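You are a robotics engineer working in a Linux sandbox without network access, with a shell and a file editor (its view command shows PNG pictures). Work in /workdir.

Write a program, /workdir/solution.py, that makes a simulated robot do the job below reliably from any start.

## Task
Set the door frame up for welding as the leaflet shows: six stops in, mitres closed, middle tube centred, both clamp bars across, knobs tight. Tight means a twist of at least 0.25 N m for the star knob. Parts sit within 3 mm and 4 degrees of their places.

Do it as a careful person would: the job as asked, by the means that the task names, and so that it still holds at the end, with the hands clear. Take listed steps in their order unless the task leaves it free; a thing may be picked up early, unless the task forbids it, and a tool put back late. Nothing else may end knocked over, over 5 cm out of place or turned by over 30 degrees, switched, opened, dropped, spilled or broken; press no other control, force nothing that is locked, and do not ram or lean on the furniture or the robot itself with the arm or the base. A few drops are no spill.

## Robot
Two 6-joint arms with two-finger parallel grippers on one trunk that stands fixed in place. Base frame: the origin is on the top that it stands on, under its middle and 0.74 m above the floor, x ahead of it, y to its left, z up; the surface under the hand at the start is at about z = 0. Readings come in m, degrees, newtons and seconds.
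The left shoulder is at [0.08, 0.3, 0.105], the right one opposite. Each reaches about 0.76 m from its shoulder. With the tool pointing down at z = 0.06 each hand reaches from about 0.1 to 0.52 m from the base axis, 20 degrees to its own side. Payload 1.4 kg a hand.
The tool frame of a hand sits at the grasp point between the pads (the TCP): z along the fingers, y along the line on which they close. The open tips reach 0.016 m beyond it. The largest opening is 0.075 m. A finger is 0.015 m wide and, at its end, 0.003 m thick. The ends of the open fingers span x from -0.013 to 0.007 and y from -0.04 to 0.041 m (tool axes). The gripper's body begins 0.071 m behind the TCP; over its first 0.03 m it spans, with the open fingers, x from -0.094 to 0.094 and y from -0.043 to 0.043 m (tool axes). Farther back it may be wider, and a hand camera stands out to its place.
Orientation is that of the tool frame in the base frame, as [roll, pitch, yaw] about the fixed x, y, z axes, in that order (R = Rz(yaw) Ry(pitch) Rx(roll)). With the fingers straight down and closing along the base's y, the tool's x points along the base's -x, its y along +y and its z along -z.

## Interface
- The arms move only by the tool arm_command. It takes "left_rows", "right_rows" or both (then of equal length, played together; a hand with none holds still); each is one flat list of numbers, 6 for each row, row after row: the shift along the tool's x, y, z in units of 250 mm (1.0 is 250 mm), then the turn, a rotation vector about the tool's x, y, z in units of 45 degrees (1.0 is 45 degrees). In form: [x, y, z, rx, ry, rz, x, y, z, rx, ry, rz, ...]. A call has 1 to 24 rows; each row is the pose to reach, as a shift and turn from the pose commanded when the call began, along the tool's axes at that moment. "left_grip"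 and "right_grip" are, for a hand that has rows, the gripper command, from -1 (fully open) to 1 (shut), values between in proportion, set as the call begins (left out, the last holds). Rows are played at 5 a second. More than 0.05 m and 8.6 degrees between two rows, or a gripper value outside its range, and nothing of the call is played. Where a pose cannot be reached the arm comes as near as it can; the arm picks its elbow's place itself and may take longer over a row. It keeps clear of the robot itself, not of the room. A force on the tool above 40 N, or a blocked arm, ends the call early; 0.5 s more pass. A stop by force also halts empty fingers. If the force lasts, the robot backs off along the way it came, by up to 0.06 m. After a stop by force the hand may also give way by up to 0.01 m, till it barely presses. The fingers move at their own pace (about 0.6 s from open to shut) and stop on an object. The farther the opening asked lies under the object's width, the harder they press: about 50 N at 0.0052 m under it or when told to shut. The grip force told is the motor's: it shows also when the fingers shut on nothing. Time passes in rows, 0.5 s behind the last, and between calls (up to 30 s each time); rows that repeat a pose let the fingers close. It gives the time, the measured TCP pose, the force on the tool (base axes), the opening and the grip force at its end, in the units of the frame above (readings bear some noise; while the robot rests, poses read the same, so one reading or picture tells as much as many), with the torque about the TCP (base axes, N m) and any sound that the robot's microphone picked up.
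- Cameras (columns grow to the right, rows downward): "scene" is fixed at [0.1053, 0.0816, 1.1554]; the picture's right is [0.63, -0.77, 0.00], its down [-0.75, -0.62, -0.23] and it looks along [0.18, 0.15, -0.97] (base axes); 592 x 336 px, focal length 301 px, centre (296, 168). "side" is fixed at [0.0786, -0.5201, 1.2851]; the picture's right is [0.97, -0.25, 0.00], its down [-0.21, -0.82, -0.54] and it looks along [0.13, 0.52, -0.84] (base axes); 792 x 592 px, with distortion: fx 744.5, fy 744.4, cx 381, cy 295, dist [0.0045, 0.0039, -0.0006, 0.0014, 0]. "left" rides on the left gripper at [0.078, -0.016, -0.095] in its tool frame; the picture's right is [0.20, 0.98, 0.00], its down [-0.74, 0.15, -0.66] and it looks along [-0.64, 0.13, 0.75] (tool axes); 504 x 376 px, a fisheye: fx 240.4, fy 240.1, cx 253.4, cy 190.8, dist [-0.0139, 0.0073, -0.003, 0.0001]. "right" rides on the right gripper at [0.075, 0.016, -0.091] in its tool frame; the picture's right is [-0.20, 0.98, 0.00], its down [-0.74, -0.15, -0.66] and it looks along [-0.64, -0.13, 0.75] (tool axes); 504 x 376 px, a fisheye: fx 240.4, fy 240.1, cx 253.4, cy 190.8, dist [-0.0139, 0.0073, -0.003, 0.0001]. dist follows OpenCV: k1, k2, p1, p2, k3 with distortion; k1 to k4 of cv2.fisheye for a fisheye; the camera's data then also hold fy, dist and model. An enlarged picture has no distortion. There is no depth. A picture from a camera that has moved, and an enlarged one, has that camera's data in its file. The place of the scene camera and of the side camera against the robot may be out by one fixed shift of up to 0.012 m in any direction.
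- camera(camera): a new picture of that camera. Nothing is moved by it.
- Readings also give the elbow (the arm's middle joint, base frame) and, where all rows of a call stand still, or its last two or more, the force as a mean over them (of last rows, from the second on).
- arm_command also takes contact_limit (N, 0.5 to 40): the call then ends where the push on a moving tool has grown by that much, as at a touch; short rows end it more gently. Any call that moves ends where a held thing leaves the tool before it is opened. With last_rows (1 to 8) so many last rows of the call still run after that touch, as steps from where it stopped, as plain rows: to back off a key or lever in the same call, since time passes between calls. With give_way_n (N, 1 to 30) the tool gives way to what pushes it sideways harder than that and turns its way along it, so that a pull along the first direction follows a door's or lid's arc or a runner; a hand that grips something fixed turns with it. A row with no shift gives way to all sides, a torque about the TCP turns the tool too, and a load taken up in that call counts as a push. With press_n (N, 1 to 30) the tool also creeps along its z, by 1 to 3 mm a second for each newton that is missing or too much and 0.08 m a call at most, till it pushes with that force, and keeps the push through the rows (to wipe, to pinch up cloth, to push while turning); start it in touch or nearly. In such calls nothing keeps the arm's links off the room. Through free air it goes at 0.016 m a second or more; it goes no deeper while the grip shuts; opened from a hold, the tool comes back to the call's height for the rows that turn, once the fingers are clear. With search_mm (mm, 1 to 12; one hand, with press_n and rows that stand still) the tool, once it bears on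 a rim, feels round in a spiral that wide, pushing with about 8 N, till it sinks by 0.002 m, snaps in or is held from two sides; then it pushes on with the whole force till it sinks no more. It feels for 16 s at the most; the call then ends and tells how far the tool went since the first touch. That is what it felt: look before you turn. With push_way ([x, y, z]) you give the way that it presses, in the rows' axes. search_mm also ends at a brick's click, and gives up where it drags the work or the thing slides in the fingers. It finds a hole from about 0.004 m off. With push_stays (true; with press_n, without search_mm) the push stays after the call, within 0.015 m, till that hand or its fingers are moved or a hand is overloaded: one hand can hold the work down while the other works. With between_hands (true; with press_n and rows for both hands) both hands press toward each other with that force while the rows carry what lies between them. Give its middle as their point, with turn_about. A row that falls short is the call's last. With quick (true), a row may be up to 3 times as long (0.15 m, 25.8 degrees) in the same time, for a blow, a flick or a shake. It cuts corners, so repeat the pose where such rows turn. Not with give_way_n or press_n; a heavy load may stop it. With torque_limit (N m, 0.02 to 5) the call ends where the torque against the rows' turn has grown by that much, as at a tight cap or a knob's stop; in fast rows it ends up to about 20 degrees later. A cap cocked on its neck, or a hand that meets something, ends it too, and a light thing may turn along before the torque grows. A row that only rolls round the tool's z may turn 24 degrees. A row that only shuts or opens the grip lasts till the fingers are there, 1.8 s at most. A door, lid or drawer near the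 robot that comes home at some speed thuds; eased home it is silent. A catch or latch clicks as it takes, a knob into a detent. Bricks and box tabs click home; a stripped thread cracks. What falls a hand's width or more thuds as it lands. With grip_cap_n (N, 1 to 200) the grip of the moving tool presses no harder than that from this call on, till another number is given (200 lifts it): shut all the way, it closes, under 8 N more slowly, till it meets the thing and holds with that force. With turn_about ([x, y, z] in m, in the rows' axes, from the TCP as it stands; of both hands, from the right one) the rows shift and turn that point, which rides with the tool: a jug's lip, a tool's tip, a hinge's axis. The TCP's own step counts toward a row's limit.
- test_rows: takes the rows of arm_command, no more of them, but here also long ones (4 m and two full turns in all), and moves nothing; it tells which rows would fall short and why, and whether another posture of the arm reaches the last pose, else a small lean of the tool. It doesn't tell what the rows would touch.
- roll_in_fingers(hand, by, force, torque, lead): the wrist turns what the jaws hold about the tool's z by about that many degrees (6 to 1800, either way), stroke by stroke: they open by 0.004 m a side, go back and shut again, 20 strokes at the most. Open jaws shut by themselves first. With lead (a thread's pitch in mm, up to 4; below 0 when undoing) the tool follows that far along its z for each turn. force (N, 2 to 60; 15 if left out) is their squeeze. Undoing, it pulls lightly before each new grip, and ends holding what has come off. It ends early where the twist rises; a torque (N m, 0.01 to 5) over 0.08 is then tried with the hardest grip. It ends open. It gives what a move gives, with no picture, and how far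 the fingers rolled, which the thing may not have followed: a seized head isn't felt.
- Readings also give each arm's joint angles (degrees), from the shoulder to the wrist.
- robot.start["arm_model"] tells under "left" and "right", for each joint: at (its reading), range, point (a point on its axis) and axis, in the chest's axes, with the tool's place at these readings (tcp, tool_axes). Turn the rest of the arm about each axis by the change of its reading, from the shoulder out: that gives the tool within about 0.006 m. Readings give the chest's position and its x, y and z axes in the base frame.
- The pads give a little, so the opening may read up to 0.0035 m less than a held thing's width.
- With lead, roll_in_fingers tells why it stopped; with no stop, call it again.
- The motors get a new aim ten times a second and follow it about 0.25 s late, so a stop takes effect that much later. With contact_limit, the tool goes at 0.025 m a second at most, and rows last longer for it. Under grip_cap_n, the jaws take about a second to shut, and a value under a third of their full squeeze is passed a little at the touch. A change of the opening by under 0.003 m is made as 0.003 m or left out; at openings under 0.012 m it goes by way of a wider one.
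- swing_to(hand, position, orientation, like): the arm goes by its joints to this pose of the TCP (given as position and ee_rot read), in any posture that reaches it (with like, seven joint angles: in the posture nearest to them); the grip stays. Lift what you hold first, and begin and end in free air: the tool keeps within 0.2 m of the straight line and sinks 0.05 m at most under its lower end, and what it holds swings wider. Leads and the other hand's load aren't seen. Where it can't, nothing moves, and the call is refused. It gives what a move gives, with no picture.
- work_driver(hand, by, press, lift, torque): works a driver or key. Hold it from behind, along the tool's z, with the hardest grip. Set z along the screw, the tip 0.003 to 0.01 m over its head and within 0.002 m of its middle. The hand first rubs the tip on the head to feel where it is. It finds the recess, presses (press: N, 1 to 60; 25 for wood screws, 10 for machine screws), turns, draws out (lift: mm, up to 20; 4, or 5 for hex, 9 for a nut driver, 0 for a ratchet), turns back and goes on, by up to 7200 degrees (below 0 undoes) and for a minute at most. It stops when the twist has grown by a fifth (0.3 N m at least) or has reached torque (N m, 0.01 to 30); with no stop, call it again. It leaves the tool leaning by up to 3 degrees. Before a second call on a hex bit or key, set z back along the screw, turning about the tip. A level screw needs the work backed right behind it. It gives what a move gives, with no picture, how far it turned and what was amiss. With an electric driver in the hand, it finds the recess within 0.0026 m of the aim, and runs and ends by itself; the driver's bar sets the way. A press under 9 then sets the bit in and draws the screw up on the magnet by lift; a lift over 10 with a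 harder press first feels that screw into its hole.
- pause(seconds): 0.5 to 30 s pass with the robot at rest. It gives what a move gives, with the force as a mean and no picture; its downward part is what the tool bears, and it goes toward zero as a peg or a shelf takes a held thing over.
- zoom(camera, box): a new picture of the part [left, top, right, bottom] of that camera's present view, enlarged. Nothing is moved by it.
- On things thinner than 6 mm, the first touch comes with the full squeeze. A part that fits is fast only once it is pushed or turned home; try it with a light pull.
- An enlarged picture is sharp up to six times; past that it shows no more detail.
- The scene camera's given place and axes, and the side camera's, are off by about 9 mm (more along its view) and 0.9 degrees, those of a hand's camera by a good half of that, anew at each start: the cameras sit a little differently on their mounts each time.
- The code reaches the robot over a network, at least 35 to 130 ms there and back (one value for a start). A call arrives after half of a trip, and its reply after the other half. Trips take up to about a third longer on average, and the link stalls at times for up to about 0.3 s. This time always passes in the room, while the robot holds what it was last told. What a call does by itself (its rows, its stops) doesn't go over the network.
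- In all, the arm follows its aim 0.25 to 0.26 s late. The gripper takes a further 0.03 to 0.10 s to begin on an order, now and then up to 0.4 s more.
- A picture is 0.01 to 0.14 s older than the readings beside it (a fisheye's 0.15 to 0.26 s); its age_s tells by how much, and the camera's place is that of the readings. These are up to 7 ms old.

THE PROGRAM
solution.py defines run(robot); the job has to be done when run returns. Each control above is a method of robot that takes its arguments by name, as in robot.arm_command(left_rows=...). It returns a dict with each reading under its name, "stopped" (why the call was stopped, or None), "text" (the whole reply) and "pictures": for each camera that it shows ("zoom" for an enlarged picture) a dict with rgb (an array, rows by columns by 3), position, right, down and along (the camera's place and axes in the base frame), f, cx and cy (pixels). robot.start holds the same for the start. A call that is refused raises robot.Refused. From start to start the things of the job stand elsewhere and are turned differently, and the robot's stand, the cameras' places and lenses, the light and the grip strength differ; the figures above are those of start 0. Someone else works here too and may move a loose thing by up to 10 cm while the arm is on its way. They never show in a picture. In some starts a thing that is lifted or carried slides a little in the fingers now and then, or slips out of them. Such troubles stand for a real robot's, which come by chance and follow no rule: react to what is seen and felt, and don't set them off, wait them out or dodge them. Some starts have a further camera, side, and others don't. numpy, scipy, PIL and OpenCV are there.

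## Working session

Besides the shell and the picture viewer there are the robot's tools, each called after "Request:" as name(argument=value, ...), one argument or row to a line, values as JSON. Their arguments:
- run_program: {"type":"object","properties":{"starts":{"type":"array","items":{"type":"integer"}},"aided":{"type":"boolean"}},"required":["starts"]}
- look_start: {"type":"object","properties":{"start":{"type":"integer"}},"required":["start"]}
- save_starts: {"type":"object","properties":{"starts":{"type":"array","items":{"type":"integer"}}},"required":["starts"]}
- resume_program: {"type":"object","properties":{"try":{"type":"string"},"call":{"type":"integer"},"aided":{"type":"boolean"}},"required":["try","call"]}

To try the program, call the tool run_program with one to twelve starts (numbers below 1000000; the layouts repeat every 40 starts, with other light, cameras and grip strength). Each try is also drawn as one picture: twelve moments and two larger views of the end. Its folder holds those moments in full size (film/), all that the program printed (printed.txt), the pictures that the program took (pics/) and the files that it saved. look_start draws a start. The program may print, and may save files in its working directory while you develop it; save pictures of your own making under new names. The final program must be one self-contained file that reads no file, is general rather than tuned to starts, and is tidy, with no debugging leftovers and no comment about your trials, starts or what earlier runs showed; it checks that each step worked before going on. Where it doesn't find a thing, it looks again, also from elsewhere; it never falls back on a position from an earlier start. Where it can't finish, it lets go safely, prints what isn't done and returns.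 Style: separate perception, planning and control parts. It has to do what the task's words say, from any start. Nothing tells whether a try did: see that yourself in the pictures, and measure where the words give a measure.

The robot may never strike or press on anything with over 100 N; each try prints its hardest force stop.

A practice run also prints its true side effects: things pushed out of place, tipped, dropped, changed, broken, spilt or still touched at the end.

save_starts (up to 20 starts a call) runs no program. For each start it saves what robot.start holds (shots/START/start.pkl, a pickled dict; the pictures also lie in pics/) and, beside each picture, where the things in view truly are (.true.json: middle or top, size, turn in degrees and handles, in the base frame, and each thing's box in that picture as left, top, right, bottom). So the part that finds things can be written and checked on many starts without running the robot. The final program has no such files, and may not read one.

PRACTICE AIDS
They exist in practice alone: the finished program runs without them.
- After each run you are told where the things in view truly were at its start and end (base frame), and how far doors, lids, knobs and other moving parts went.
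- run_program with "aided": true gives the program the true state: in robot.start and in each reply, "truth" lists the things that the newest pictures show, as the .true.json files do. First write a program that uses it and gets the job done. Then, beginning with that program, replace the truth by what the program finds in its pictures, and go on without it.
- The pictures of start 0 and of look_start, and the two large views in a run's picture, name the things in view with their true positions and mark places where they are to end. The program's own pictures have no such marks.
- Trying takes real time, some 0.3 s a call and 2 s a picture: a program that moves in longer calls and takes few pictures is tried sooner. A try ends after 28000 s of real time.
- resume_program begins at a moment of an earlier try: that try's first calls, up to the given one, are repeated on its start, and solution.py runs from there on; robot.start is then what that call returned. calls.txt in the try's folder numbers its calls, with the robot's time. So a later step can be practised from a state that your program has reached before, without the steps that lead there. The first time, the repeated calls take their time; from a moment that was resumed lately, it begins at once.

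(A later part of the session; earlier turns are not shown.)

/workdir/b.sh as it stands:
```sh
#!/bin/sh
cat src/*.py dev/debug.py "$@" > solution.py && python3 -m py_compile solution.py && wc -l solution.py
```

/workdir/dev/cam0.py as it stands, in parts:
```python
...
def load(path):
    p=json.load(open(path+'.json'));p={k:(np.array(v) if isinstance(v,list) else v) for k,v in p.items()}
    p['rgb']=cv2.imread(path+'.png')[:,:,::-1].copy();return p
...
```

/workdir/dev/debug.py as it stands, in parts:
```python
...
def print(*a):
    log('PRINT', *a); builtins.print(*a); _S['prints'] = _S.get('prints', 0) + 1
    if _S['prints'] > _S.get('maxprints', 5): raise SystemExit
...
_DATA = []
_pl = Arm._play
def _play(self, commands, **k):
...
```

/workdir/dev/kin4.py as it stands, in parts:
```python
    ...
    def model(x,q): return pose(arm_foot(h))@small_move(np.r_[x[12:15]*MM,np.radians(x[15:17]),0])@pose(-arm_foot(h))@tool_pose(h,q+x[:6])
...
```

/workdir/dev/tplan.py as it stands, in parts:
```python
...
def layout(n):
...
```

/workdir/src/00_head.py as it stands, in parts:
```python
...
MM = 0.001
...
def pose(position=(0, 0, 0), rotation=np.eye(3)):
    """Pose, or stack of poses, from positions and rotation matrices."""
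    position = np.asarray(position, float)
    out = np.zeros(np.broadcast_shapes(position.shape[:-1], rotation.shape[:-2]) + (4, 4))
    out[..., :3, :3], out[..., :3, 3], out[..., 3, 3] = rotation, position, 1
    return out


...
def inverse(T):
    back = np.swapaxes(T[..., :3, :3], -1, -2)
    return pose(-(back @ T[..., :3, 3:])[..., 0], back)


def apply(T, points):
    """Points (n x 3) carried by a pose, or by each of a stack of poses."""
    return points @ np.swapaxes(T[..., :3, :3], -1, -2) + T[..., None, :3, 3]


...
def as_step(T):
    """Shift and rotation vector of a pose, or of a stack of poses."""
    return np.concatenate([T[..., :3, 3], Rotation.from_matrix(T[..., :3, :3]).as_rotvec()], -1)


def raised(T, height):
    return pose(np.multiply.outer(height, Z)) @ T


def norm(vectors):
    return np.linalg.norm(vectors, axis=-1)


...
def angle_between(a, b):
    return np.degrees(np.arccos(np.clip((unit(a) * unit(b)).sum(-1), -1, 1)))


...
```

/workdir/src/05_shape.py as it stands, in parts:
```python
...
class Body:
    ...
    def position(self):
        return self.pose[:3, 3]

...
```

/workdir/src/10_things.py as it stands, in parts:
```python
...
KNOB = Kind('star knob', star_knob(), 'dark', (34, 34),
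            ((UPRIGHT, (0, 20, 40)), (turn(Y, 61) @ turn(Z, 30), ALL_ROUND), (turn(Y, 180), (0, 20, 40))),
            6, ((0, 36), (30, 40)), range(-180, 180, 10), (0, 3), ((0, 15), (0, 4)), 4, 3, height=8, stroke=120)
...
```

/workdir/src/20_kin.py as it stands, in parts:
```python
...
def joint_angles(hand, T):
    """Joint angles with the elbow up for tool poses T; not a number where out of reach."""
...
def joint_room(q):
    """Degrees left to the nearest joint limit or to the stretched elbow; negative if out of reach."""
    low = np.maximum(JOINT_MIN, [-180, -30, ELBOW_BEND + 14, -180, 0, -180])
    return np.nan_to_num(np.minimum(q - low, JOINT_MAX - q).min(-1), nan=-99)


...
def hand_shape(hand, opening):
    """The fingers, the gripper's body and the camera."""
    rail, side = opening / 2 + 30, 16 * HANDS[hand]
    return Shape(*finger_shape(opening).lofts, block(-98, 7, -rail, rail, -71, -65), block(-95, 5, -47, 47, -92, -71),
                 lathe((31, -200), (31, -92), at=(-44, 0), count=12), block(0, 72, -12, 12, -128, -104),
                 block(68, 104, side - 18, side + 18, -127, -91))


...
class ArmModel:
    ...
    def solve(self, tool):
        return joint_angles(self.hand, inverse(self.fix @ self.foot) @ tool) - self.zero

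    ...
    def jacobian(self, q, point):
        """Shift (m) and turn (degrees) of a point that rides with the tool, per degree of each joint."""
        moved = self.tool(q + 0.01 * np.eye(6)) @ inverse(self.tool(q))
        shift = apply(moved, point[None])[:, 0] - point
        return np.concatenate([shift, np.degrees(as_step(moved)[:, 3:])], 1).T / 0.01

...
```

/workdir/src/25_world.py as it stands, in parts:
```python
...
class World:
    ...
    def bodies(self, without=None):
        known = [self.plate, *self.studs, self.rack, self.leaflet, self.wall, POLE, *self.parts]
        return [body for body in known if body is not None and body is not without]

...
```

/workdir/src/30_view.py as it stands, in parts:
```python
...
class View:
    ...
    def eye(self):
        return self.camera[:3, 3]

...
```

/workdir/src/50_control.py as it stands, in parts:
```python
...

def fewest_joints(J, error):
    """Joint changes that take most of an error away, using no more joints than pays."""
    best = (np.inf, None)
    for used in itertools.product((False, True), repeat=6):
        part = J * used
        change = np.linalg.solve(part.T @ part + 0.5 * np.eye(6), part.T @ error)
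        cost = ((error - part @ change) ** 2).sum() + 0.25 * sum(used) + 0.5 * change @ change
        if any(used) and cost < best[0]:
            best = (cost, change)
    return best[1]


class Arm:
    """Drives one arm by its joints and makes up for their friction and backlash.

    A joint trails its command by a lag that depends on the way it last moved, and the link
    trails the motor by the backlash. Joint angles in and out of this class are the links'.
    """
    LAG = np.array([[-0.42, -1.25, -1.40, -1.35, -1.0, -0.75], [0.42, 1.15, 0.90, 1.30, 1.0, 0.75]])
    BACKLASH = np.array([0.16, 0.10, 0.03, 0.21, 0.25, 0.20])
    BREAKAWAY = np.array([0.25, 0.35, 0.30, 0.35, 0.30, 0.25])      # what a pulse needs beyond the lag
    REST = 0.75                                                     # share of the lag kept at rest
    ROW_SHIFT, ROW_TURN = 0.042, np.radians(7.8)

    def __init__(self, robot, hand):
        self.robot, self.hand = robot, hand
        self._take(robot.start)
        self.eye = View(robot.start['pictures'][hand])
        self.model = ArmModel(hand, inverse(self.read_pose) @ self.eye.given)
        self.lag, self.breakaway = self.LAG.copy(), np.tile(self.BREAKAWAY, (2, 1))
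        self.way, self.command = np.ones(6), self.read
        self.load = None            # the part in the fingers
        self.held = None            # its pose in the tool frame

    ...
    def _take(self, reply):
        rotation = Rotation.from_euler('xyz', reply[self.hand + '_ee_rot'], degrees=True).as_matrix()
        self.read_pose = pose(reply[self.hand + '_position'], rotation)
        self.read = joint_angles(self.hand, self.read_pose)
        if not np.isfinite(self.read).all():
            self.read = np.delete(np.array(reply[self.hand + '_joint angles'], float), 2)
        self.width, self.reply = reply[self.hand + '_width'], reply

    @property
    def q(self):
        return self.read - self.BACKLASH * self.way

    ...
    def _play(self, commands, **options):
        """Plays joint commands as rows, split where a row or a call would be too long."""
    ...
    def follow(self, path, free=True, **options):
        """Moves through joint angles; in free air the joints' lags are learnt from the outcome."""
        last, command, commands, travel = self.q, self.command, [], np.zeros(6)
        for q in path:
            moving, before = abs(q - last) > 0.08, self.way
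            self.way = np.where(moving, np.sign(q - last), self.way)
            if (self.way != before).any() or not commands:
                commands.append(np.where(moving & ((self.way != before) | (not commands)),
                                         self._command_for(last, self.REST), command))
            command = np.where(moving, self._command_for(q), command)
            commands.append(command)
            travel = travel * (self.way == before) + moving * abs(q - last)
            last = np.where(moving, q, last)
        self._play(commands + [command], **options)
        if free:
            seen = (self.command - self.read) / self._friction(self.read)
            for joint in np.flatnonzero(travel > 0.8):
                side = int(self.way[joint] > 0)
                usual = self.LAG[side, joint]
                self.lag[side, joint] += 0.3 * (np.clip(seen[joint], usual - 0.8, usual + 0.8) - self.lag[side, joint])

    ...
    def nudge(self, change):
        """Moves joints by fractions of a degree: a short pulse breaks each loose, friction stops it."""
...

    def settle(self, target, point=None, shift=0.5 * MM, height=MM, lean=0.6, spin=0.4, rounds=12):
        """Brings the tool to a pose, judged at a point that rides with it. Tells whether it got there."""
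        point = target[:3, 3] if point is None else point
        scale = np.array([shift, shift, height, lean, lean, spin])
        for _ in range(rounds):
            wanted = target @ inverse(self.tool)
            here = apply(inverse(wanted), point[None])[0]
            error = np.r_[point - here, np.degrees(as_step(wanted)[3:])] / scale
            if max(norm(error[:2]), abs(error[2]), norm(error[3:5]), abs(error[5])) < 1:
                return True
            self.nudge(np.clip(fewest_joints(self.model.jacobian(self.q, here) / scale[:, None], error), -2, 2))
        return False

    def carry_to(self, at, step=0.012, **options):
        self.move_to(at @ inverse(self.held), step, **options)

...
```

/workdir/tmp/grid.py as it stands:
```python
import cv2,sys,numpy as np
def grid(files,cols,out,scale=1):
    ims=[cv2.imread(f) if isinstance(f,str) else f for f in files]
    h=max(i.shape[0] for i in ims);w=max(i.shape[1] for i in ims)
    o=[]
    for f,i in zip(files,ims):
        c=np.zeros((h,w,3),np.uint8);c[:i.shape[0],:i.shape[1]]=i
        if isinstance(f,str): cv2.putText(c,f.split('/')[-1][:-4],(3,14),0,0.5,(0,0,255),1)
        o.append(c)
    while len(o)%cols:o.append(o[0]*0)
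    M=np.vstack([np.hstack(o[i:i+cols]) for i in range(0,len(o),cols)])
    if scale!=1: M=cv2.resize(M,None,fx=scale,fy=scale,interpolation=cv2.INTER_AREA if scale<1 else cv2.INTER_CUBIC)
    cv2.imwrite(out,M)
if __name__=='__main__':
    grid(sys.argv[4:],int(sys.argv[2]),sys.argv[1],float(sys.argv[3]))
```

View /workdir/start0/pics/000_side.png

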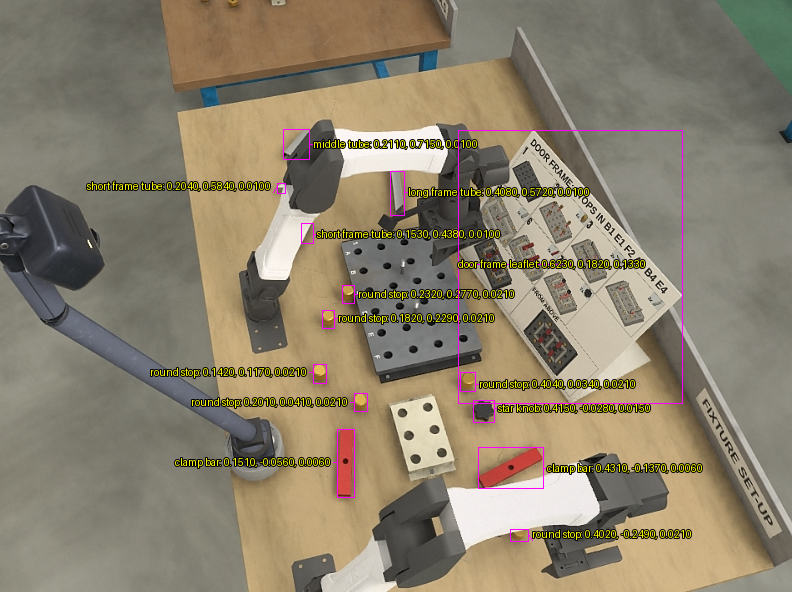

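```bash
cd /workdir && cat dev/tplan.py dev/lib.py; ls runs/019_start2 | head -50; cat shots/0/pics/*scene*.true.json | head -c 2500; ls shots/0 shots/0/pics
```

```text
exec(open('/workdir/dev/lib.py').read())
import time,json
NAMES={'round stop':STOP,'long frame tube':LONG_TUBE,'short frame tube':SHORT_TUBE,'middle tube':MIDDLE_TUBE,'clamp bar':BAR,'star knob':KNOB}
def truth_pose(t):
    k=NAMES[t['name']];yaw=t['yaw']+{LONG_TUBE:180,SHORT_TUBE:180,BAR:90}.get(k,0)
    return pose(t['centre'])@turn(Z,yaw)@turn(Y,t['tilt'] if t['tilt']>45 else 0)
def layout(n):
    T={}
    for f in glob.glob(f'/workdir/shots/{n}/pics/*.true.json'):
        for t in json.load(open(f))['things']: T[t['name'],tuple(t['centre'])]=t
    S=pickle.load(open(f'/workdir/shots/{n}/start.pkl','rb'))
    PX,P=json.load(open('/workdir/tmp/plates.json'))[str(n)]
    w=World(pose([PX,P,PLATE_TOP]));w.rack=Body(RACK,pose([PX-.0555,P-.2895,RACK_TOP]))
    w.table=oblong(PX-.4,PX+.45,P-.65,P+.65);w.wall=Body(Shape(block(800,820,-1000,1000,0,120)),pose([PX-.35,0,0]))
    for t in T.values():
        if t['name'] in NAMES: w.parts.append(Part(NAMES[t['name']],truth_pose(t)))
        elif 'leaflet' in t['name']: w.leaflet=Body(LEAFLET,pose([*t['centre'][:2],0])@turn(Z,t['yaw']+90)@pose([-.0965,0,0]))
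    ms={}
    for h in HANDS:
        M=inverse(pose(S[h+'_position'],Rotation.from_euler('xyz',S[h+'_ee_rot'],degrees=True).as_matrix()))@View(S['pictures'][h]).given
        ms[h]=ArmModel(h,M)
    return w,ms
def simulate(w,ms,verbose=False):
    out=[];Q={h:PARKED.copy() for h in HANDS};worst=0
    for kind,seats in STEPS:
        seats=dict(seats)
        for _ in range(20):
            parts=[p for p in w.parts if p.kind is kind and not p.seat]
            if not parts or not seats: break
            t0=time.time();m=plan_move(w,ms,parts,seats);worst=max(worst,time.time()-t0)
            if not m: out.append('FAIL %s %s'%(kind.name,[(p.position.round(3).tolist(),int(heading(p.pose[:3,0] if p.pose[2,2]>.5 else p.pose[:3,2]))) for p in parts]));break
            a,b=m;h=a.hand;M=ms[h];p=a.site.part
            try:
                q=M.solve(raised(a.tool,HOVER));pts=hand_shape(h,round(a.opening/MM)).skin[::4]
                plan_path(M,Q[h],q,pts,obstacles(w,ms,h));q2=M.solve(raised(b.tool,HOVER))
                plan_path(M,q,q2,np.r_[pts,apply(inverse(a.grasp),kind.shape.skin[::2])],obstacles(w,ms,h,p));Q={k:PARKED.copy() for k in HANDS};Q[h]=q2
            except Trouble as e: out.append('NOPATH')
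            p.pose=b.at;p.seat=b.site.seat;seats.pop(p.seat,None)
            out.append('%s%s%d/%d%s%s'%(kind.name[0] if kind not in(SHORT_TUBE,KNOB) else 'hk'[kind is KNOB],h[0].upper(),angle_between(a.tool[:3,2],-Z),angle_between(b.tool[:3,2],-Z),'' if p.seat else '*','!'*(int(a.opening-a.width<.008)+int(b.opening-b.width<.008))))
    return out,worst
if __name__=='__main__':
    for n in map(int,sys.argv[1:]):
        w,ms=layout(n);t0=time.time();out,worst=simulate(w,ms)
        print(n,'y%.2f'%w.plate.position[1],len(w.parts),'t%.0f/%.1f'%(time.time()-t0,worst),' '.join(out),flush=True)
import glob,sys,pickle
sys.path.insert(0,'/workdir/tmp')
from grid import grid
for _f in sorted(glob.glob('/workdir/src/*.py')): exec(compile(open(_f).read(),_f,'exec'))
np.set_printoptions(linewidth=200,suppress=True,precision=2)
def overlay(view,bodies,others=(),k=1,crop=True,col=(0,0,255),size=500):
    im=view.rgb[:,:,::-1].copy();P=[view.pixels(visible_marks(b,view,[o for o in others if o is not b])[0]) for b in bodies]
    P=np.concatenate(P);lo=np.zeros(2)
    if crop and len(P):
        c=(P.min(0)+P.max(0))/2;r=np.ptp(P,axis=0).max()/2+12;lo=c-r;k=size/(2*r)
        im=cv2.warpAffine(im,np.array([[k,0,-lo[0]*k],[0,k,-lo[1]*k]]),(size,size),flags=cv2.INTER_CUBIC)
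    elif k!=1: im=cv2.warpAffine(im,np.array([[k,0,0],[0,k,0.]]),tuple(int(v*k) for v in view.size),flags=cv2.INTER_CUBIC)
    for p in (P-lo)*k: cv2.circle(im,tuple((p*16).round().astype(int).tolist()),12,col,-1,cv2.LINE_AA,4)
    return im
def label(im,t):
    cv2.putText(im,t,(3,14),0,0.5,(0,0,0),3);cv2.putText(im,t,(3,14),0,0.5,(255,255,255),1);return im
calls.txt
ck_1064.pkl
ck_1111.pkl
ck_1159.pkl
ck_1196.pkl
ck_1226.pkl
ck_1264.pkl
ck_1310.pkl
ck_1346.pkl
ck_1385.pkl
ck_1404.pkl
ck_319.pkl
ck_365.pkl
ck_419.pkl
ck_464.pkl
ck_514.pkl
ck_563.pkl
ck_610.pkl
ck_677.pkl
ck_737.pkl
ck_780.pkl
ck_824.pkl
ck_879.pkl
ck_907.pkl
ck_948.pkl
film
film.png
log.txt
moves.pkl
pics
printed.txt
sheet00.jpg
sheet01.jpg
sheet02.jpg
sheet03.jpg
sheet04.jpg
sheet05.jpg
sheet06.jpg
sheet07.jpg
sheet08.jpg
sheet09.jpg
solution.py
{"time_s": 0.0, "things": [{"name": "round stop", "centre": [0.201, 0.041, 0.021], "size": [0.024, 0.024, 0.041], "yaw": 44.0, "tilt": 0, "foot_top_z": [0.0, 0.041], "box": [319, 219, 326, 226]}, {"name": "round stop", "centre": [0.232, 0.277, 0.021], "size": [0.024, 0.024, 0.041], "yaw": 131.0, "tilt": 0, "foot_top_z": [0.0, 0.041], "box": [275, 173, 281, 180]}, {"name": "round stop", "centre": [0.182, 0.229, 0.021], "size": [0.024, 0.024, 0.041], "yaw": 52.0, "tilt": 0, "foot_top_z": [0.0, 0.041], "box": [276, 191, 283, 198]}, {"name": "round stop", "centre": [0.404, 0.034, 0.021], "size": [0.024, 0.024, 0.041], "yaw": -169.0, "tilt": 0, "foot_top_z": [0.0, 0.041], "box": [353, 178, 360, 185]}, {"name": "round stop", "centre": [0.142, 0.117, 0.021], "size": [0.024, 0.024, 0.041], "yaw": 77.0, "tilt": 0, "foot_top_z": [0.0, 0.041], "box": [293, 219, 299, 226]}, {"name": "round stop", "centre": [0.402, -0.249, 0.021], "size": [0.024, 0.024, 0.041], "yaw": -46.0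, "tilt": 0, "foot_top_z": [0.0, 0.041], "box": [414, 226, 423, 233]}, {"name": "long frame tube", "centre": [0.567, 0.555, 0.01], "size": [0.224, 0.02, 0.02], "yaw": -35.0, "tilt": 0, "foot_top_z": [0.0, 0.02], "box": [253, 66, 305, 85]}, {"name": "long frame tube", "centre": [0.408, 0.572, 0.01], "size": [0.224, 0.02, 0.02], "yaw": -100.0, "tilt": 0, "foot_top_z": [0.0, 0.02], "box": [231, 82, 267, 121]}, {"name": "short frame tube", "centre": [0.153, 0.438, 0.01], "size": [0.124, 0.02, 0.02], "yaw": 52.0, "tilt": 0, "foot_top_z": [0.0, 0.02], "box": [229, 152, 238, 182]}, {"name": "short frame tube", "centre": [0.204, 0.584, 0.01], "size": [0.124, 0.02, 0.02], "yaw": -15.0, "tilt": 0, "foot_top_z": [0.0, 0.02], "box": [202, 127, 229, 147]}, {"name": "middle tube", "centre": [0.211, 0.715, 0.01], "size": [0.084, 0.02, 0.02], "yaw": -134.0, "tilt": 0, "foot_top_z": [0.0, 0.02], "box": [188, 104, 195, 126]}, {"name": "clamp bar", "centre": [0.151, -0.056, 0.006], "size": [0.024, 0.12, 0.012], "yaw": 165.0, "tilt": 0, "foot_top_z": [0.0, 0.012], "box": [322, 235, 347, 266]}, {"name": "clamp bar", "centre": [0.431, -0.137, 0.006], "size": [0.024, 0.12, 0.012], "yaw": 103.0, "tilt": 0, "foot_top_z": [0.0, 0.012], "box": [387, 189, 405, 221]}, {"name": "star knob", "centre": [0.234, -0.167, 0.015], "size": [0.04, 0.036, 0.029], "yaw": 164.0, "tilt": 0, "foot_top_z": [0.0, 0.029], "box": [368, 246, 379, 258]}, {"name": "star knob", "centre": [0.415, -0.028, 0.015], "size": [0.04, 0.036, 0.029], "yaw": 92.shots/0:
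pics
start.pkl

shots/0/pics:
000_left.json
000_left.png
000_left.true.json
000_right.json
000_right.png
000_right.true.json
000_scene.json
000_scene.png
000_scene.true.json
000_side.json
000_side.png
000_side.true.json
```

```bash
cd /workdir && sed -n 1,140p runs/019_start2/log.txt | cut -c1-190
```

```text
  353  247  move right stop None at [  71. -124.   12.] lean 45 gap 16 q [ 49. -19. 149.  53.  45. -95.] ==> right stop None at [ 120. -120.   20.] lean 45 gap 16 q [ 18.  -7. 154.  45.  46.
  357  248   set_opening -> 40.0 w 40.0
  368  252   fit#1 stop share 0.16 moved [ 2.   4.4  4.1  0.   0.  -0.9]
  368  254   fit#2 stop share 0.11 moved [-2.9  4.4  0.1  0.   0.   0. ]
  368  254   fit#3 stop share 0.04 moved [0.1 3.1 0.1 0.  0.  1.5]
  368  254   fit#4 stop share 0.13 moved [-8.  -0.9  0.1  0.   0.   1.8]
  368  254   fit#5 stop share 0.09 moved [-3.5  1.   0.2  0.   0.  -6. ]
  368  254   fit#6 stop share 0.07 moved [-10.9   3.8   0.3   0.    0.   -3.9]
  368  254   fit#7 stop share 0.10 moved [0.2 3.5 0.1 0.  0.  6.2]
  368  254   fit#8 stop share 0.05 moved [5.  6.7 0.1 0.  0.  5. ]
  368  254   fit#9 stop share 0.07 moved [-3.6  3.4  0.1  0.   0.  -5. ]
  368  254   fit#10 stop share 0.09 moved [-7.8 -1.6  0.1  0.   0.  -4.2]
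  368  254   fit#11 stop share 0.06 moved [-0.9  2.2  0.1  0.   0.  -2.3]
  368  254   fit#12 stop share 0.14 moved [-5.1  2.3  0.2  0.   0.   2.6]
  368  254   fit#13 stop share 0.10 moved [ 0.2  5.   0.1  0.   0.  -4.5]
  368  254   fit#14 stop share 0.11 moved [ 1.8  4.4 -0.   0.   0.   3.5]
  368  254   fit#15 stop share 0.13 moved [-0.3  0.9 -0.2  0.   0.   0. ]
  368  254  PRINT a stop does not lie as thought
  368  254  PRINT no plan stop
  368  254  move left long tube None at [436. 332.  10.] lean 0 gap 16 q [-12.  30.  90.  61.  88.  90.] ==> left long tube row 1 at [286.  -3.  34.] lean 0 gap 16 q [ 54.  35.  77.  69.  88
  370  255   set_opening -> 36.0 w 35.9
  388  261   fit#16 long tube share 0.70 moved [-1.4  1.9  0.6  0.   0.   0.4]
  389  262   move_to -> err [-1.6 -2.6  0.5 -0.2  0.  -0.3] F [0.8, -0.5, 0.9]
  390  263   settle -> True err [ 0.3 -1.3 -1.  -0.1 -0.  -0.1] F [-2.1, -1.1, 0.5]
  392  264   move_to -> err [ 0.9 -0.8 -0.7 -0.1  0.4 -0. ] F [0.0, -1.0, 1.6]
  392  264   settle -> True err [ 0.9 -0.8 -0.7 -0.1  0.4 -0. ] F [0.0, -1.0, 1.6]
  393  265   set_opening -> 0.0 w 19.5
  395  266   move_to -> err [-1.7  0.  -5.2  0.1  0.7 -0. ] F [-0.1, -0.2, -4.1]
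  403  269   fit#17 long tube share 0.86 moved [-0.1  0.3 -1.7 -0.3 -0.4 -0.1]
  403  270   fit#18 plate share 0.70 moved [-1.   1.4  0.4  0.4  0.1  0. ]
  403  270   sink 
  406  271    move_to -> err [-1.8 -2.4 -1.  -0.3  0.3 -0.5] F [2.8, -3.1, -1.0]
  419  282    settle -> True err [-0.4  0.1  0.2  0.1  0.2 -0.1] F [1.9, -2.3, -1.0]
  421  283    move_to -> err [ 0.9 -0.1  0.2 -0.4 -0.   0.1] F [2.6, -3.5, -0.5]
  424  285    settle -> True err [ 0.2  0.6 -0.3 -0.2  0.   0. ] F [0.9, -3.4, -0.9]
  425  286    move_to -> err [-0.3  1.1  1.1  0.1  0.2  0.2] F [0.4, 0.2, 5.4]
  432  292    settle -> True err [-0.3  0.3  1.1  0.1  0.1  0. ] F [-0.7, 0.1, 4.1]
  432  292   sink -> True
  434  293   set_opening -> 36.0 w 36.5
  435  294   move_to -> err [ 0.2  2.3 -2.8  0.3  0.3  0.1] F [2.7, -3.4, -0.4]
  442  300   settle -> False err [-0.3  1.4  0.7  0.3 -0.1  0.4] F [-2.7, 2.8, -0.7]
  444  301   set_opening -> 24.0 w 24.5
  446  302   set_opening -> 36.0 w 36.5
  447  303   move_to -> err [ 0.1 -0.3  1.3 -0.2 -0.2 -0.1] F [-0.9, 0.0, -1.7]
  457  308   fit#19 plate share 0.90 moved [-0.3  0.2  0.6 -0.   0.   0. ]
  457  308   fit#20 long tube share 0.82 moved [ 0.3  2.8  0.   0.   0.  -0. ]
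  457  319   fit#21 stop share 0.81 moved [-2.8 -0.4 -0.   0.   0.   0. ]
  457  319   fit#22 stop share 0.53 moved [-10.9  -7.2   0.    0.    0.  -13.7]
  457  319   fit#23 stop share 0.48 moved [-10.7  -3.7  -0.    0.    0.  -10. ]
  457  319   fit#24 stop share 0.16 moved [-1.3 -4.5  0.   0.   0.  -2.5]
  457  319   fit#25 stop share 0.35 moved [-2.7 -6.1  0.   0.   0.   5. ]
  457  319   fit#26 stop share 0.42 moved [-4.9  4.9 -0.   0.   0.  -1.7]
  457  319   fit#27 stop share 0.59 moved [ -7.7   2.6  -0.    0.    0.  -12.9]
  457  319   fit#28 stop share 0.88 moved [-10.7  -3.   -0.    0.    0.  -13.2]
  457  319   fit#29 stop share 0.25 moved [  1.9   1.2  -0.    0.    0.  -16.5]
  457  319   fit#30 stop share 0.21 moved [-2.3 -5.7  0.   0.   0.  -1.9]
  457  319   fit#31 stop share 0.25 moved [  0.  -10.1   0.    0.    0.    8.6]
  457  319   fit#32 stop share 0.38 moved [-6.5  4.8 -0.   0.   0.  -4.7]
  457  319   fit#33 stop share 0.66 moved [-10.7  -1.8  -0.    0.    0.   -7.6]
  457  319   fit#34 stop share 0.46 moved [ 1.1 -0.2  0.   0.   0.   0. ]
  457  319  survey -> n=15 new: longt[366,299,10] short[196,500,10] short[246,225,10] middl[164,329,10] clamp[578,-291,6] clamp[448,-248,6] stark[457,-347,14] stark[483,-456,14] stop[78,-120
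  457  319  move left stop None at [  78. -120.   20.] lean 0 gap 16 q [78. 33. 82. 66. 88. 92.] ==> left stop B4 at [414.  74.  30.] lean 0 gap 16 q [25. 36. 75. 70. 88. 99.]
  462  320   set_opening -> 40.0 w 39.5
  473  324   fit#35 stop share 0.62 moved [ 0.  -1.1  5.5  0.   0.  -0.6]
  475  325   move_to -> err [-3.6 -0.   0.1 -0.2  0.1 -0.4] F [-0.9, -0.2, 2.3]
  476  326   settle -> True err [ 0.3 -0.1 -1.9 -0.   0.  -0.1] F [0.7, 1.1, 0.9]
  478  327   move_to -> err [-0.3  0.5  0.  -0.   0.  -0.1] F [0.5, -1.0, 1.2]
  478  327   settle -> True err [-0.3  0.5  0.  -0.   0.  -0.1] F [0.5, -1.0, 1.2]
  479  328   set_opening -> 0.0 w 22.8
  481  329   move_to -> err [ 1.6  1.8 -5.4  1.1 -0.  -0. ] F [-0.5, 0.1, -4.4]
  485  331   fit#36 stop share 0.62 moved [-0.8 -4.  -0.5 -1.  -0.2  0. ]
  485  332   fit#37 plate share 0.75 moved [-3.7  0.6 -1.6  0.3  0.4 -0.5]
  485  332   sink 
  489  333    move_to -> err [ 1.5  2.2  0.3  0.1 -0.1  0.1] F [0.8, 0.4, 0.7]
  495  338    settle -> True err [-0.2  0.2  0.   0.1 -0.2 -0.2] F [2.9, -1.3, -1.0]
  497  339    move_to -> err [-1.6  0.5 19.3 -0.2 -0.6 -0.4] F [2.3, 2.4, 15.0]
  497  339   sink -> False
  499  340   move_to -> err [-1.   0.5 -1.3  0.2  0.4  0.3] F [-4.4, 2.2, -3.5]
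  499  341   fit#38 stop share 0.62 moved [ 0.   0.  -0.  -0.  -0.1 -0. ]
  499  342   fit#39 plate share 0.77 moved [ 3.2  0.5 -0.1  0.  -0.3  0.3]
  499  342   sink 
  502  343    move_to -> err [-1.2 -1.6  0.2 -0.1  0.  -0.3] F [-0.6, -0.8, 0.9]
  506  346    settle -> True err [-0.2 -0.2 -1.   0.1 -0.  -0.1] F [3.9, -1.9, -0.4]
  508  347    move_to -> err [-0.7 -0.7  4.7 -0.1  0.1 -0.3] F [-0.5, 1.7, 6.7]
  508  347   sink -> True
  510  348   set_opening -> 40.0 w 39.8
  512  349   move_to -> err [-0.8  0.2  1.5 -0.1 -0.4 -0.1] F [-0.5, -0.1, -1.6]
  512  350    fit#40 plate share 0.77 moved [-1.3 -0.1 -0.7  0.1  0.2  0.2]
  512  351    fit#41 stop share 0.18 moved [ 0.6 -0.  -0.3  0.4  2.1  0. ]
  512  351   inspect -> stop [ 0.1 -0.6 -0.3  2.1  0.2  0. ]
  520  355   fit#42 plate share 0.90 moved [-0.3  0.2  0.6 -0.   0.   0. ]
  520  355   fit#43 long tube share 0.83 moved [-0.   0.1  0.   0.   0.   0. ]
  520  365  survey -> n=15 new:  seated: lon(-52.7 2.9 -0.0|2.9)
  520  365  move right long tube None at [287.   0.  34.] lean 0 gap 16 q [ 55.  36.  76.  69.  90. -37.] ==> right long tube row 1 at [286.  -3.  34.] lean 0 gap 16 q [ 55.  35.  77.  69.  
  524  366   set_opening -> 36.0 w 36.0
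  534  370   fit#44 plate share 0.79 moved [ 1.8 -1.3  0.9  0.1 -0.  -0.3]
  536  371   move_to -> err [-2.4  1.6 -2.4 -0.   0.1  0.6] F [2.6, 4.4, 1.6]
  537  372   settle -> True err [ 1.   0.7 -2.1  0.1 -0.2  0.4] F [1.6, 3.8, 0.1]
  538  373   move_to -> err [ 0.8  1.1  1.6  0.2 -0.2  0.1] F [-0.8, 0.7, 1.8]
  545  379   settle -> True err [-0.7 -0.1 -0.2 -0.1  0.3 -0. ] F [-0.6, -0.4, 2.3]
  547  380   set_opening -> 0.0 w 19.6
  547  381   fit#45 long tube share 0.76 moved [ 0.2  0.  -0.  -0.  -0.2 -0.4]
  562  393   settle -> False err [-0.3  1.1  0.  -0.1 -0.   0.1] F [0.6, 0.4, 3.2]
  563  394   set_opening -> 36.0 w 35.6
  564  395   move_to -> err [ 3.2 -1.5 -2.5 -0.3  0.3 -0.3] F [3.3, 3.7, -0.2]
  572  401   settle -> False err [ 0.3 -0.4  0.2 -0.3  0.2 -0.5] F [1.7, 3.3, 1.5]
  574  402   set_opening -> 24.0 w 23.7
  576  403   set_opening -> 36.0 w 35.7
  577  404   move_to -> err [ 0.2 -0.3 -2.7 -0.3  0.2  0.1] F [0.1, 0.6, -2.1]
  587  409   fit#46 plate share 0.90 moved [-0.3  0.2  0.6 -0.   0.   0. ]
  587  409   fit#47 long tube share 0.82 moved [ 2.5  1.   0.   0.   0.  -0.7]
  587  419  survey -> n=15 new:  seated: lon(-50.5 1.0 -0.7|3.7)
  587  419  move right long tube None at [289.  -2.  34.] lean 0 gap 16 q [ 55.  36.  76.  69.  90. -37.] ==> right long tube row 1 at [286.  -3.  34.] lean 0 gap 16 q [ 55.  35.  77.  69.  
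  590  420   set_opening -> 36.0 w 35.7
  600  424   fit#48 plate share 0.80 moved [ 1.4 -1.5  0.8  0.1  0.1 -0.4]
  602  425   move_to -> err [-0.3  2.1  2.8  0.7 -0.2  0.5] F [0.1, 0.0, 1.2]
  604  426   settle -> True err [ 0.6 -0.5 -1.   0.2 -0.1 -0.5] F [-1.6, -1.1, 0.5]
  605  427   move_to -> err [ 1.9  0.2  1.6  0.5 -0.3 -0.1] F [0.1, 0.6, 2.1]
  608  429   settle -> True err [ 0.2 -0.1  0.2  0.  -0.   0.4] F [-0.5, -0.3, 2.0]
  609  430   set_opening -> 0.0 w 19.7
  609  431   fit#49 long tube share 0.76 moved [ 0.3  0.   0.   0.  -0.2 -0. ]
  621  441   settle -> True err [ 0.1 -0.2  0.4 -0.  -0.  -0. ] F [1.7, 2.2, -2.1]
  623  442   set_opening -> 36.0 w 35.7
  624  443   move_to -> err [ 2.7 -0.3 -0.7  0.1  0.1 -0.2] F [2.8, 4.3, 0.5]
  628  446   settle -> True err [ 0.4 -0.1  0.1  0.1  0.1 -0.3] F [2.8, 3.4, -0.2]
  629  447   set_opening -> 24.0 w 23.7
  631  448   set_opening -> 36.0 w 35.7
  633  449   move_to -> err [ 0.5  0.2  0.9  0.1 -0.  -0. ] F [-0.4, 0.3, -2.4]
  642  454   fit#50 plate share 0.90 moved [-0.3  0.2  0.6 -0.   0.   0. ]
  642  454   fit#51 long tube share 0.83 moved [ 0.7  0.6  0.   0.   0.  -0.3]
  642  464  survey -> n=15 new:  seated: lon(-52.3 0.6 -0.3|1.3)
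  642  464  move right long tube None at [287.  -2.  34.] lean 0 gap 16 q [ 55.  35.  77.  69.  90. -37.] ==> right long tube row 1 at [286.  -3.  34.] lean 0 gap 16 q [ 55.  35.  77.  69.  
  646  465   set_opening -> 36.0 w 35.7
  656  469   fit#52 plate share 0.78 moved [ 1.3 -2.1  0.8 -0.   0.1 -0.4]
  658  470   move_to -> err [-2.   2.3  1.3  0.3 -0.   0.3] F [-0.3, -0.3, 1.2]
  659  471   settle -> True err [ 1.6 -0.1 -2.8 -0.2  0.1 -0.5] F [-0.7, -0.6, 1.7]
  660  472   move_to -> err [ 2.  -0.2  2.5  0.2 -0.2 -0.2] F [1.2, 1.1, 1.0]
  664  475   settle -> True err [-0.3 -0.5 -0.2  0.   0.2  0.1] F [-2.1, -3.6, -0.7]
  666  476   set_opening -> 0.0 w 19.7
  666  477   fit#53 long tube share 0.75 moved [ 0.3  0.  -0.   0.  -0.2  0. ]
```

```bash
cd /workdir && (python3 dev/tplan.py $(seq 0 2 38) > tmp/pa0.txt 2>&1 &  python3 dev/tplan.py $(seq 1 2 39) > tmp/pa1.txt 2>&1; wait; cat tmp/pa0.txt tmp/pa1.txt | sort -n > tmp/plan_all.txt; grep -E "FAIL|NOPATH" tmp/plan_all.txt | sed -E 's/ s[LR][0-9]+\/[0-9]+//g' | cut -c1-260)
```

```text
4 y0.25 15 t11/2.1 lL0/0 lL10/10 hL10/10 hL0/0* NOPATH hL0/0 mL0/0 cL20/20 FAIL clamp bar [([0.588, -0.078, 0.006], 107)] kL10/10 kL20/20
6 y-0.25 15 t8/1.6 lR10/10 lL30/30 hR0/0 hR10/10 mR10/10 cR0/0 FAIL clamp bar [([0.587, -0.5, 0.006], -108)] kR10/10 kR40/40* kR0/0
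9 y-0.15 15 t15/2.2* lL20/20 lL30/30 hR10/10 hL0/0* hR0/0 mR0/0 cR10/10 FAIL clamp bar [([0.613, -0.461, 0.006], 61)] kR0/0 kR0/0
10 y0.25 15 t20/3.1** lL0/0 lL20/20 hL0/0 hL10/10 FAIL middle tube [([0.379, 0.738, 0.01], 148)] cL10/10 cL30/30 kL0/0 kR0/0* kL0/0
11 y0.15 15 t12/1.9 lL0/0 lL0/0 hL0/0 hL10/10 mL0/0 cR20/20 NOPATH cR30/30* cL0/0 kL20/20 kR0/0* kL0/0
16 y0.15 15 t12/2.2 lL0/0 lL10/10 hL0/0 hL10/10 mL0/0 cL10/10 cR20/20 kR0/0* kL0/0 NOPATH kR30/30* kL0/0
17 y0.15 15 t14/2.1* lL0/0 lL20/20* lL0/0 hL0/0 hL10/10 mL0/0 cL10/10 FAIL clamp bar [([0.55, -0.137, 0.006], 106)] kR0/0* kL0/0 kR10/10* kL0/0
22 y0.25 15 t10/1.1 NOPATH lL0/0 lL20/20 hL10/10 hL10/10 mL0/0 cL0/0 cL30/30 kR0/0* kL0/0 kR0/0* kL0/0
23 y0.25 14 t7/1.1 lL0/0 FAIL long tube [([0.573, 0.548, 0.01], -94)] hL10/10 hL10/10 mL0/0 cL0/0 cL0/0 kL0/0 kR10/10* kL0/0
26 y0.25 15 t12/1.4 lL0/0 lL30/30 hL10/10 hL0/0* NOPATH hL0/0 mL10/10 cL20/20 FAIL clamp bar [([0.558, -0.123, 0.006], 116)] kL10/10 kR0/0* kL0/0
27 y0.25 15 t14/1.9 lL10/10 FAIL long tube [([0.53, 0.612, 0.01], -51)] hL0/0 hL0/0* hL10/10 mL0/0 cR10/10* cL0/0 cR10/10* cL0/0 kL0/0 kL10/10
28 y-0.25 15 t12/1.7 lR20/20 lL0/0* lR0/0 hR10/10 hL0/0* hR0/0 mR10/10 cR0/0 cR30/30 kR0/0 FAIL star knob [([0.638, -0.639, 0.015], 25)]
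30 y0.15 15 t16/1.7 lL0/0 lL10/10 hL0/0 hL0/0* hL10/10 mL0/0 cR20/20 NOPATH cR30/30* cL0/0 kR0/0* kL0/0 kR10/10* kL0/0
31 y0.25 15 t10/1.3 lL0/0 lL30/30* lL0/0 hL0/0 hL10/10 mL10/10* mL0/0 cL0/0 FAIL clamp bar [([0.594, 0.017, 0.006], -61)] kL0/0 kR0/0* kL0/0
32 y0.25 15 t8/1.5 lL0/0 FAIL long tube [([0.479, 0.582, 0.01], -63)] hL0/0 hL10/10 mL0/0 cL10/10 cL30/30 kL20/20 kR50/50* kL0/0
35 y-0.15 15 t11/3.2 NOPATH* lL20/20 lL30/30 hR0/0 hR10/10 mL20/20 cR0/0 cR10/10 kR0/0 kR30/30* kR0/0
37 y0.25 15 t10/1.4 lL10/10 lL10/10 hL10/10 hL0/0* NOPATH hL0/0 mL0/0 cL0/0 cR0/0* cL0/0 kL10/10 kL10/10
38 y0.15 15 t13/1.9 lL0/0 FAIL long tube [([0.601, 0.489, 0.01], -113)] hL0/0 hL0/0* hL10/10 mL0/0 cR20/20 cR0/0* cL0/0 kL10/10 kR0/0* kL0/0
```

```bash
cd /workdir && cp -r src tmp/src_v1 && python3 - <<'EOF'
import re
p='src/50_control.py'; s=open(p).read()
s=s.replace('''def fewest_joints(J, error):
    """Joint changes that take most of an error away, using no more joints than pays."""
    best = (np.inf, None)
    for used in itertools.product((False, True), repeat=6):
        part = J * used
        change = np.linalg.solve(part.T @ part + 0.5 * np.eye(6), part.T @ error)
        cost = ((error - part @ change) ** 2).sum() + 0.25 * sum(used) + 0.5 * change @ change
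''','''def fewest_joints(J, error, scatter):
    """Joint changes that take most of an error away, using no joint whose scatter costs more than it gains."""
    best = (np.inf, None)
    for used in itertools.product((False, True), repeat=6):
        part = J * used
        change = np.linalg.solve(part.T @ part + 0.5 * np.eye(6), part.T @ error)
        cost = ((error - part @ change) ** 2).sum() + 0.4 * ((part * scatter) ** 2).sum() + 0.1 * sum(used) + 0.5 * change @ change
''')
s=s.replace('''    BACKLASH = np.array([0.16, 0.10, 0.03, 0.21, 0.25, 0.20])
''','''    BACKLASH = np.array([0.135, 0.07, 0.04, 0.07, 0.15, 0.065])
''')
s=s.replace('''    REST = 0.75  ''','''    SCATTER = np.array([0.10, 0.20, 0.27, 0.20, 0.10, 0.10])        # how far a pulse misses its aim
    REST = 0.75  ''')
s=s.replace('''        self._take(robot.start)
''','''        self.read, self.play = np.zeros(6), np.zeros(6)     # the motors' angles, and the links' against them
        self._take(robot.start)
''')
s=s.replace('''        self.read = joint_angles(self.hand, self.read_pose)
        if not np.isfinite(self.read).all():
            self.read = np.delete(np.array(reply[self.hand + '_joint angles'], float), 2)
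        self.width, self.reply = reply[self.hand + '_width'], reply
''','''        read = joint_angles(self.hand, self.read_pose)
        if not np.isfinite(read).all():
            read = np.delete(np.array(reply[self.hand + '_joint angles'], float), 2)
        self.read, self.play = read, np.clip(self.play - 0.7 * (read - self.read), -self.BACKLASH, self.BACKLASH)
        self.width, self.twist, self.reply = reply[self.hand + '_width'], reply[self.hand + '_ft_torque'][2], reply
''')
s=s.replace("return self.read - self.BACKLASH * self.way","return self.read + self.play")
s=s.replace('''        self._play(commands + [command], **options)
        if free:''','''        self._play(commands + [command], **options)
        self.play = np.where(travel > 0.6, -self.BACKLASH * self.way, self.play)
        if free:''')
old=s[s.index("    def settle(self"):s.index("    def carry_to")]
s=s.replace(old,'''    def settle(self, target, point=None, shift=0.5 * MM, height=MM, lean=0.6, spin=0.4, rounds=20, sight=None):
        """Brings the tool to a pose, judged at a point that rides with it. Tells whether it got there.

        The function sight, if given, corrects the arm's model before the pose counts as reached.
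        """
        point = target[:3, 3] if point is None else point
        scale, confirmed = np.array([shift, shift, height, lean, lean, spin]), sight is None
        for _ in range(rounds):
            wanted = target @ inverse(self.tool)
            here = apply(inverse(wanted), point[None])[0]
            error = np.r_[point - here, np.degrees(as_step(wanted)[3:])] / scale
            if max(norm(error[:2]), abs(error[2]), norm(error[3:5]), abs(error[5])) > 1:
                J = self.model.jacobian(self.q, here) / scale[:, None]
                self.nudge(np.clip(fewest_joints(J, error, self.SCATTER), -2, 2))
                confirmed = sight is None
            elif confirmed:
                return True
            else:
                sight()
                confirmed = True
        return False

''')
s=s.replace("_play(","_send(").replace("def _send(self, commands, **options):\n        \"\"\"Plays","def _send(self, commands, **options):\n        \"\"\"Plays")
open(p,'w').write(s)
p='dev/debug.py'; s=open(p).read()
s=s.replace("Arm._play","Arm._send")
open(p,'w').write(s)
EOF
cat > tmp/t28.py <<'EOF'
exec(open('/workdir/dev/tplan.py').read().split("if __name__")[0])
w,ms=layout(28)
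p=[p for p in w.parts if p.kind is KNOB and p.position[0]>.6][0]
print(p.position, w.wall.position, [ (b.position, getattr(b,'kind',b).__class__) for b in w.bodies(p) if norm(b.position-p.position)<.2])
tools=(p.pose@KNOB.twins)[:,None]@KNOB.grasps
lean=angle_between(tools[...,:3,2],-Z)
for h in (0,.02,.045):
    q=ms['right'].solve(raised(tools,h)); r=joint_room(q); i=np.argwhere((r>-20)&(lean<62))
    print(h,[(int(lean[a,b]),int(r[a,b]),round(apply(tools[a,b],hand_shape('right',43).corners)[:,2].min()*1e3)) for a,b in i])
EOF
python3 tmp/t28.py; python3 -c "
import json;d=json.load(open('/workdir/tmp/plates.json'));print({k:v for k,v in d.items() if v[0]!=.35})"
```

```text
[ 0.64 -0.64  0.01] [0. 0. 0.] [(array([ 0.56, -0.55,  0.01]), <class '__main__.Kind'>)]
0 [(60, 16, -18), (60, 17, -16), (60, 37, -18), (60, 38, -16), (50, 13, 7), (50, 15, 9), (60, 27, -18), (60, 28, -16), (50, -6, 9)]
0.02 [(60, 12, -18), (60, 14, -16), (60, 35, -18), (60, 36, -16), (50, 8, 7), (50, 10, 9), (60, 25, -18), (60, 26, -16)]
0.045 [(60, 6, -18), (60, 8, -16), (60, 32, -18), (60, 33, -16), (50, -1, 7), (50, 1, 9), (60, 21, -18), (60, 22, -16)]
{'14': [0.3, -0.1], '34': [0.25, -0.1]}
```

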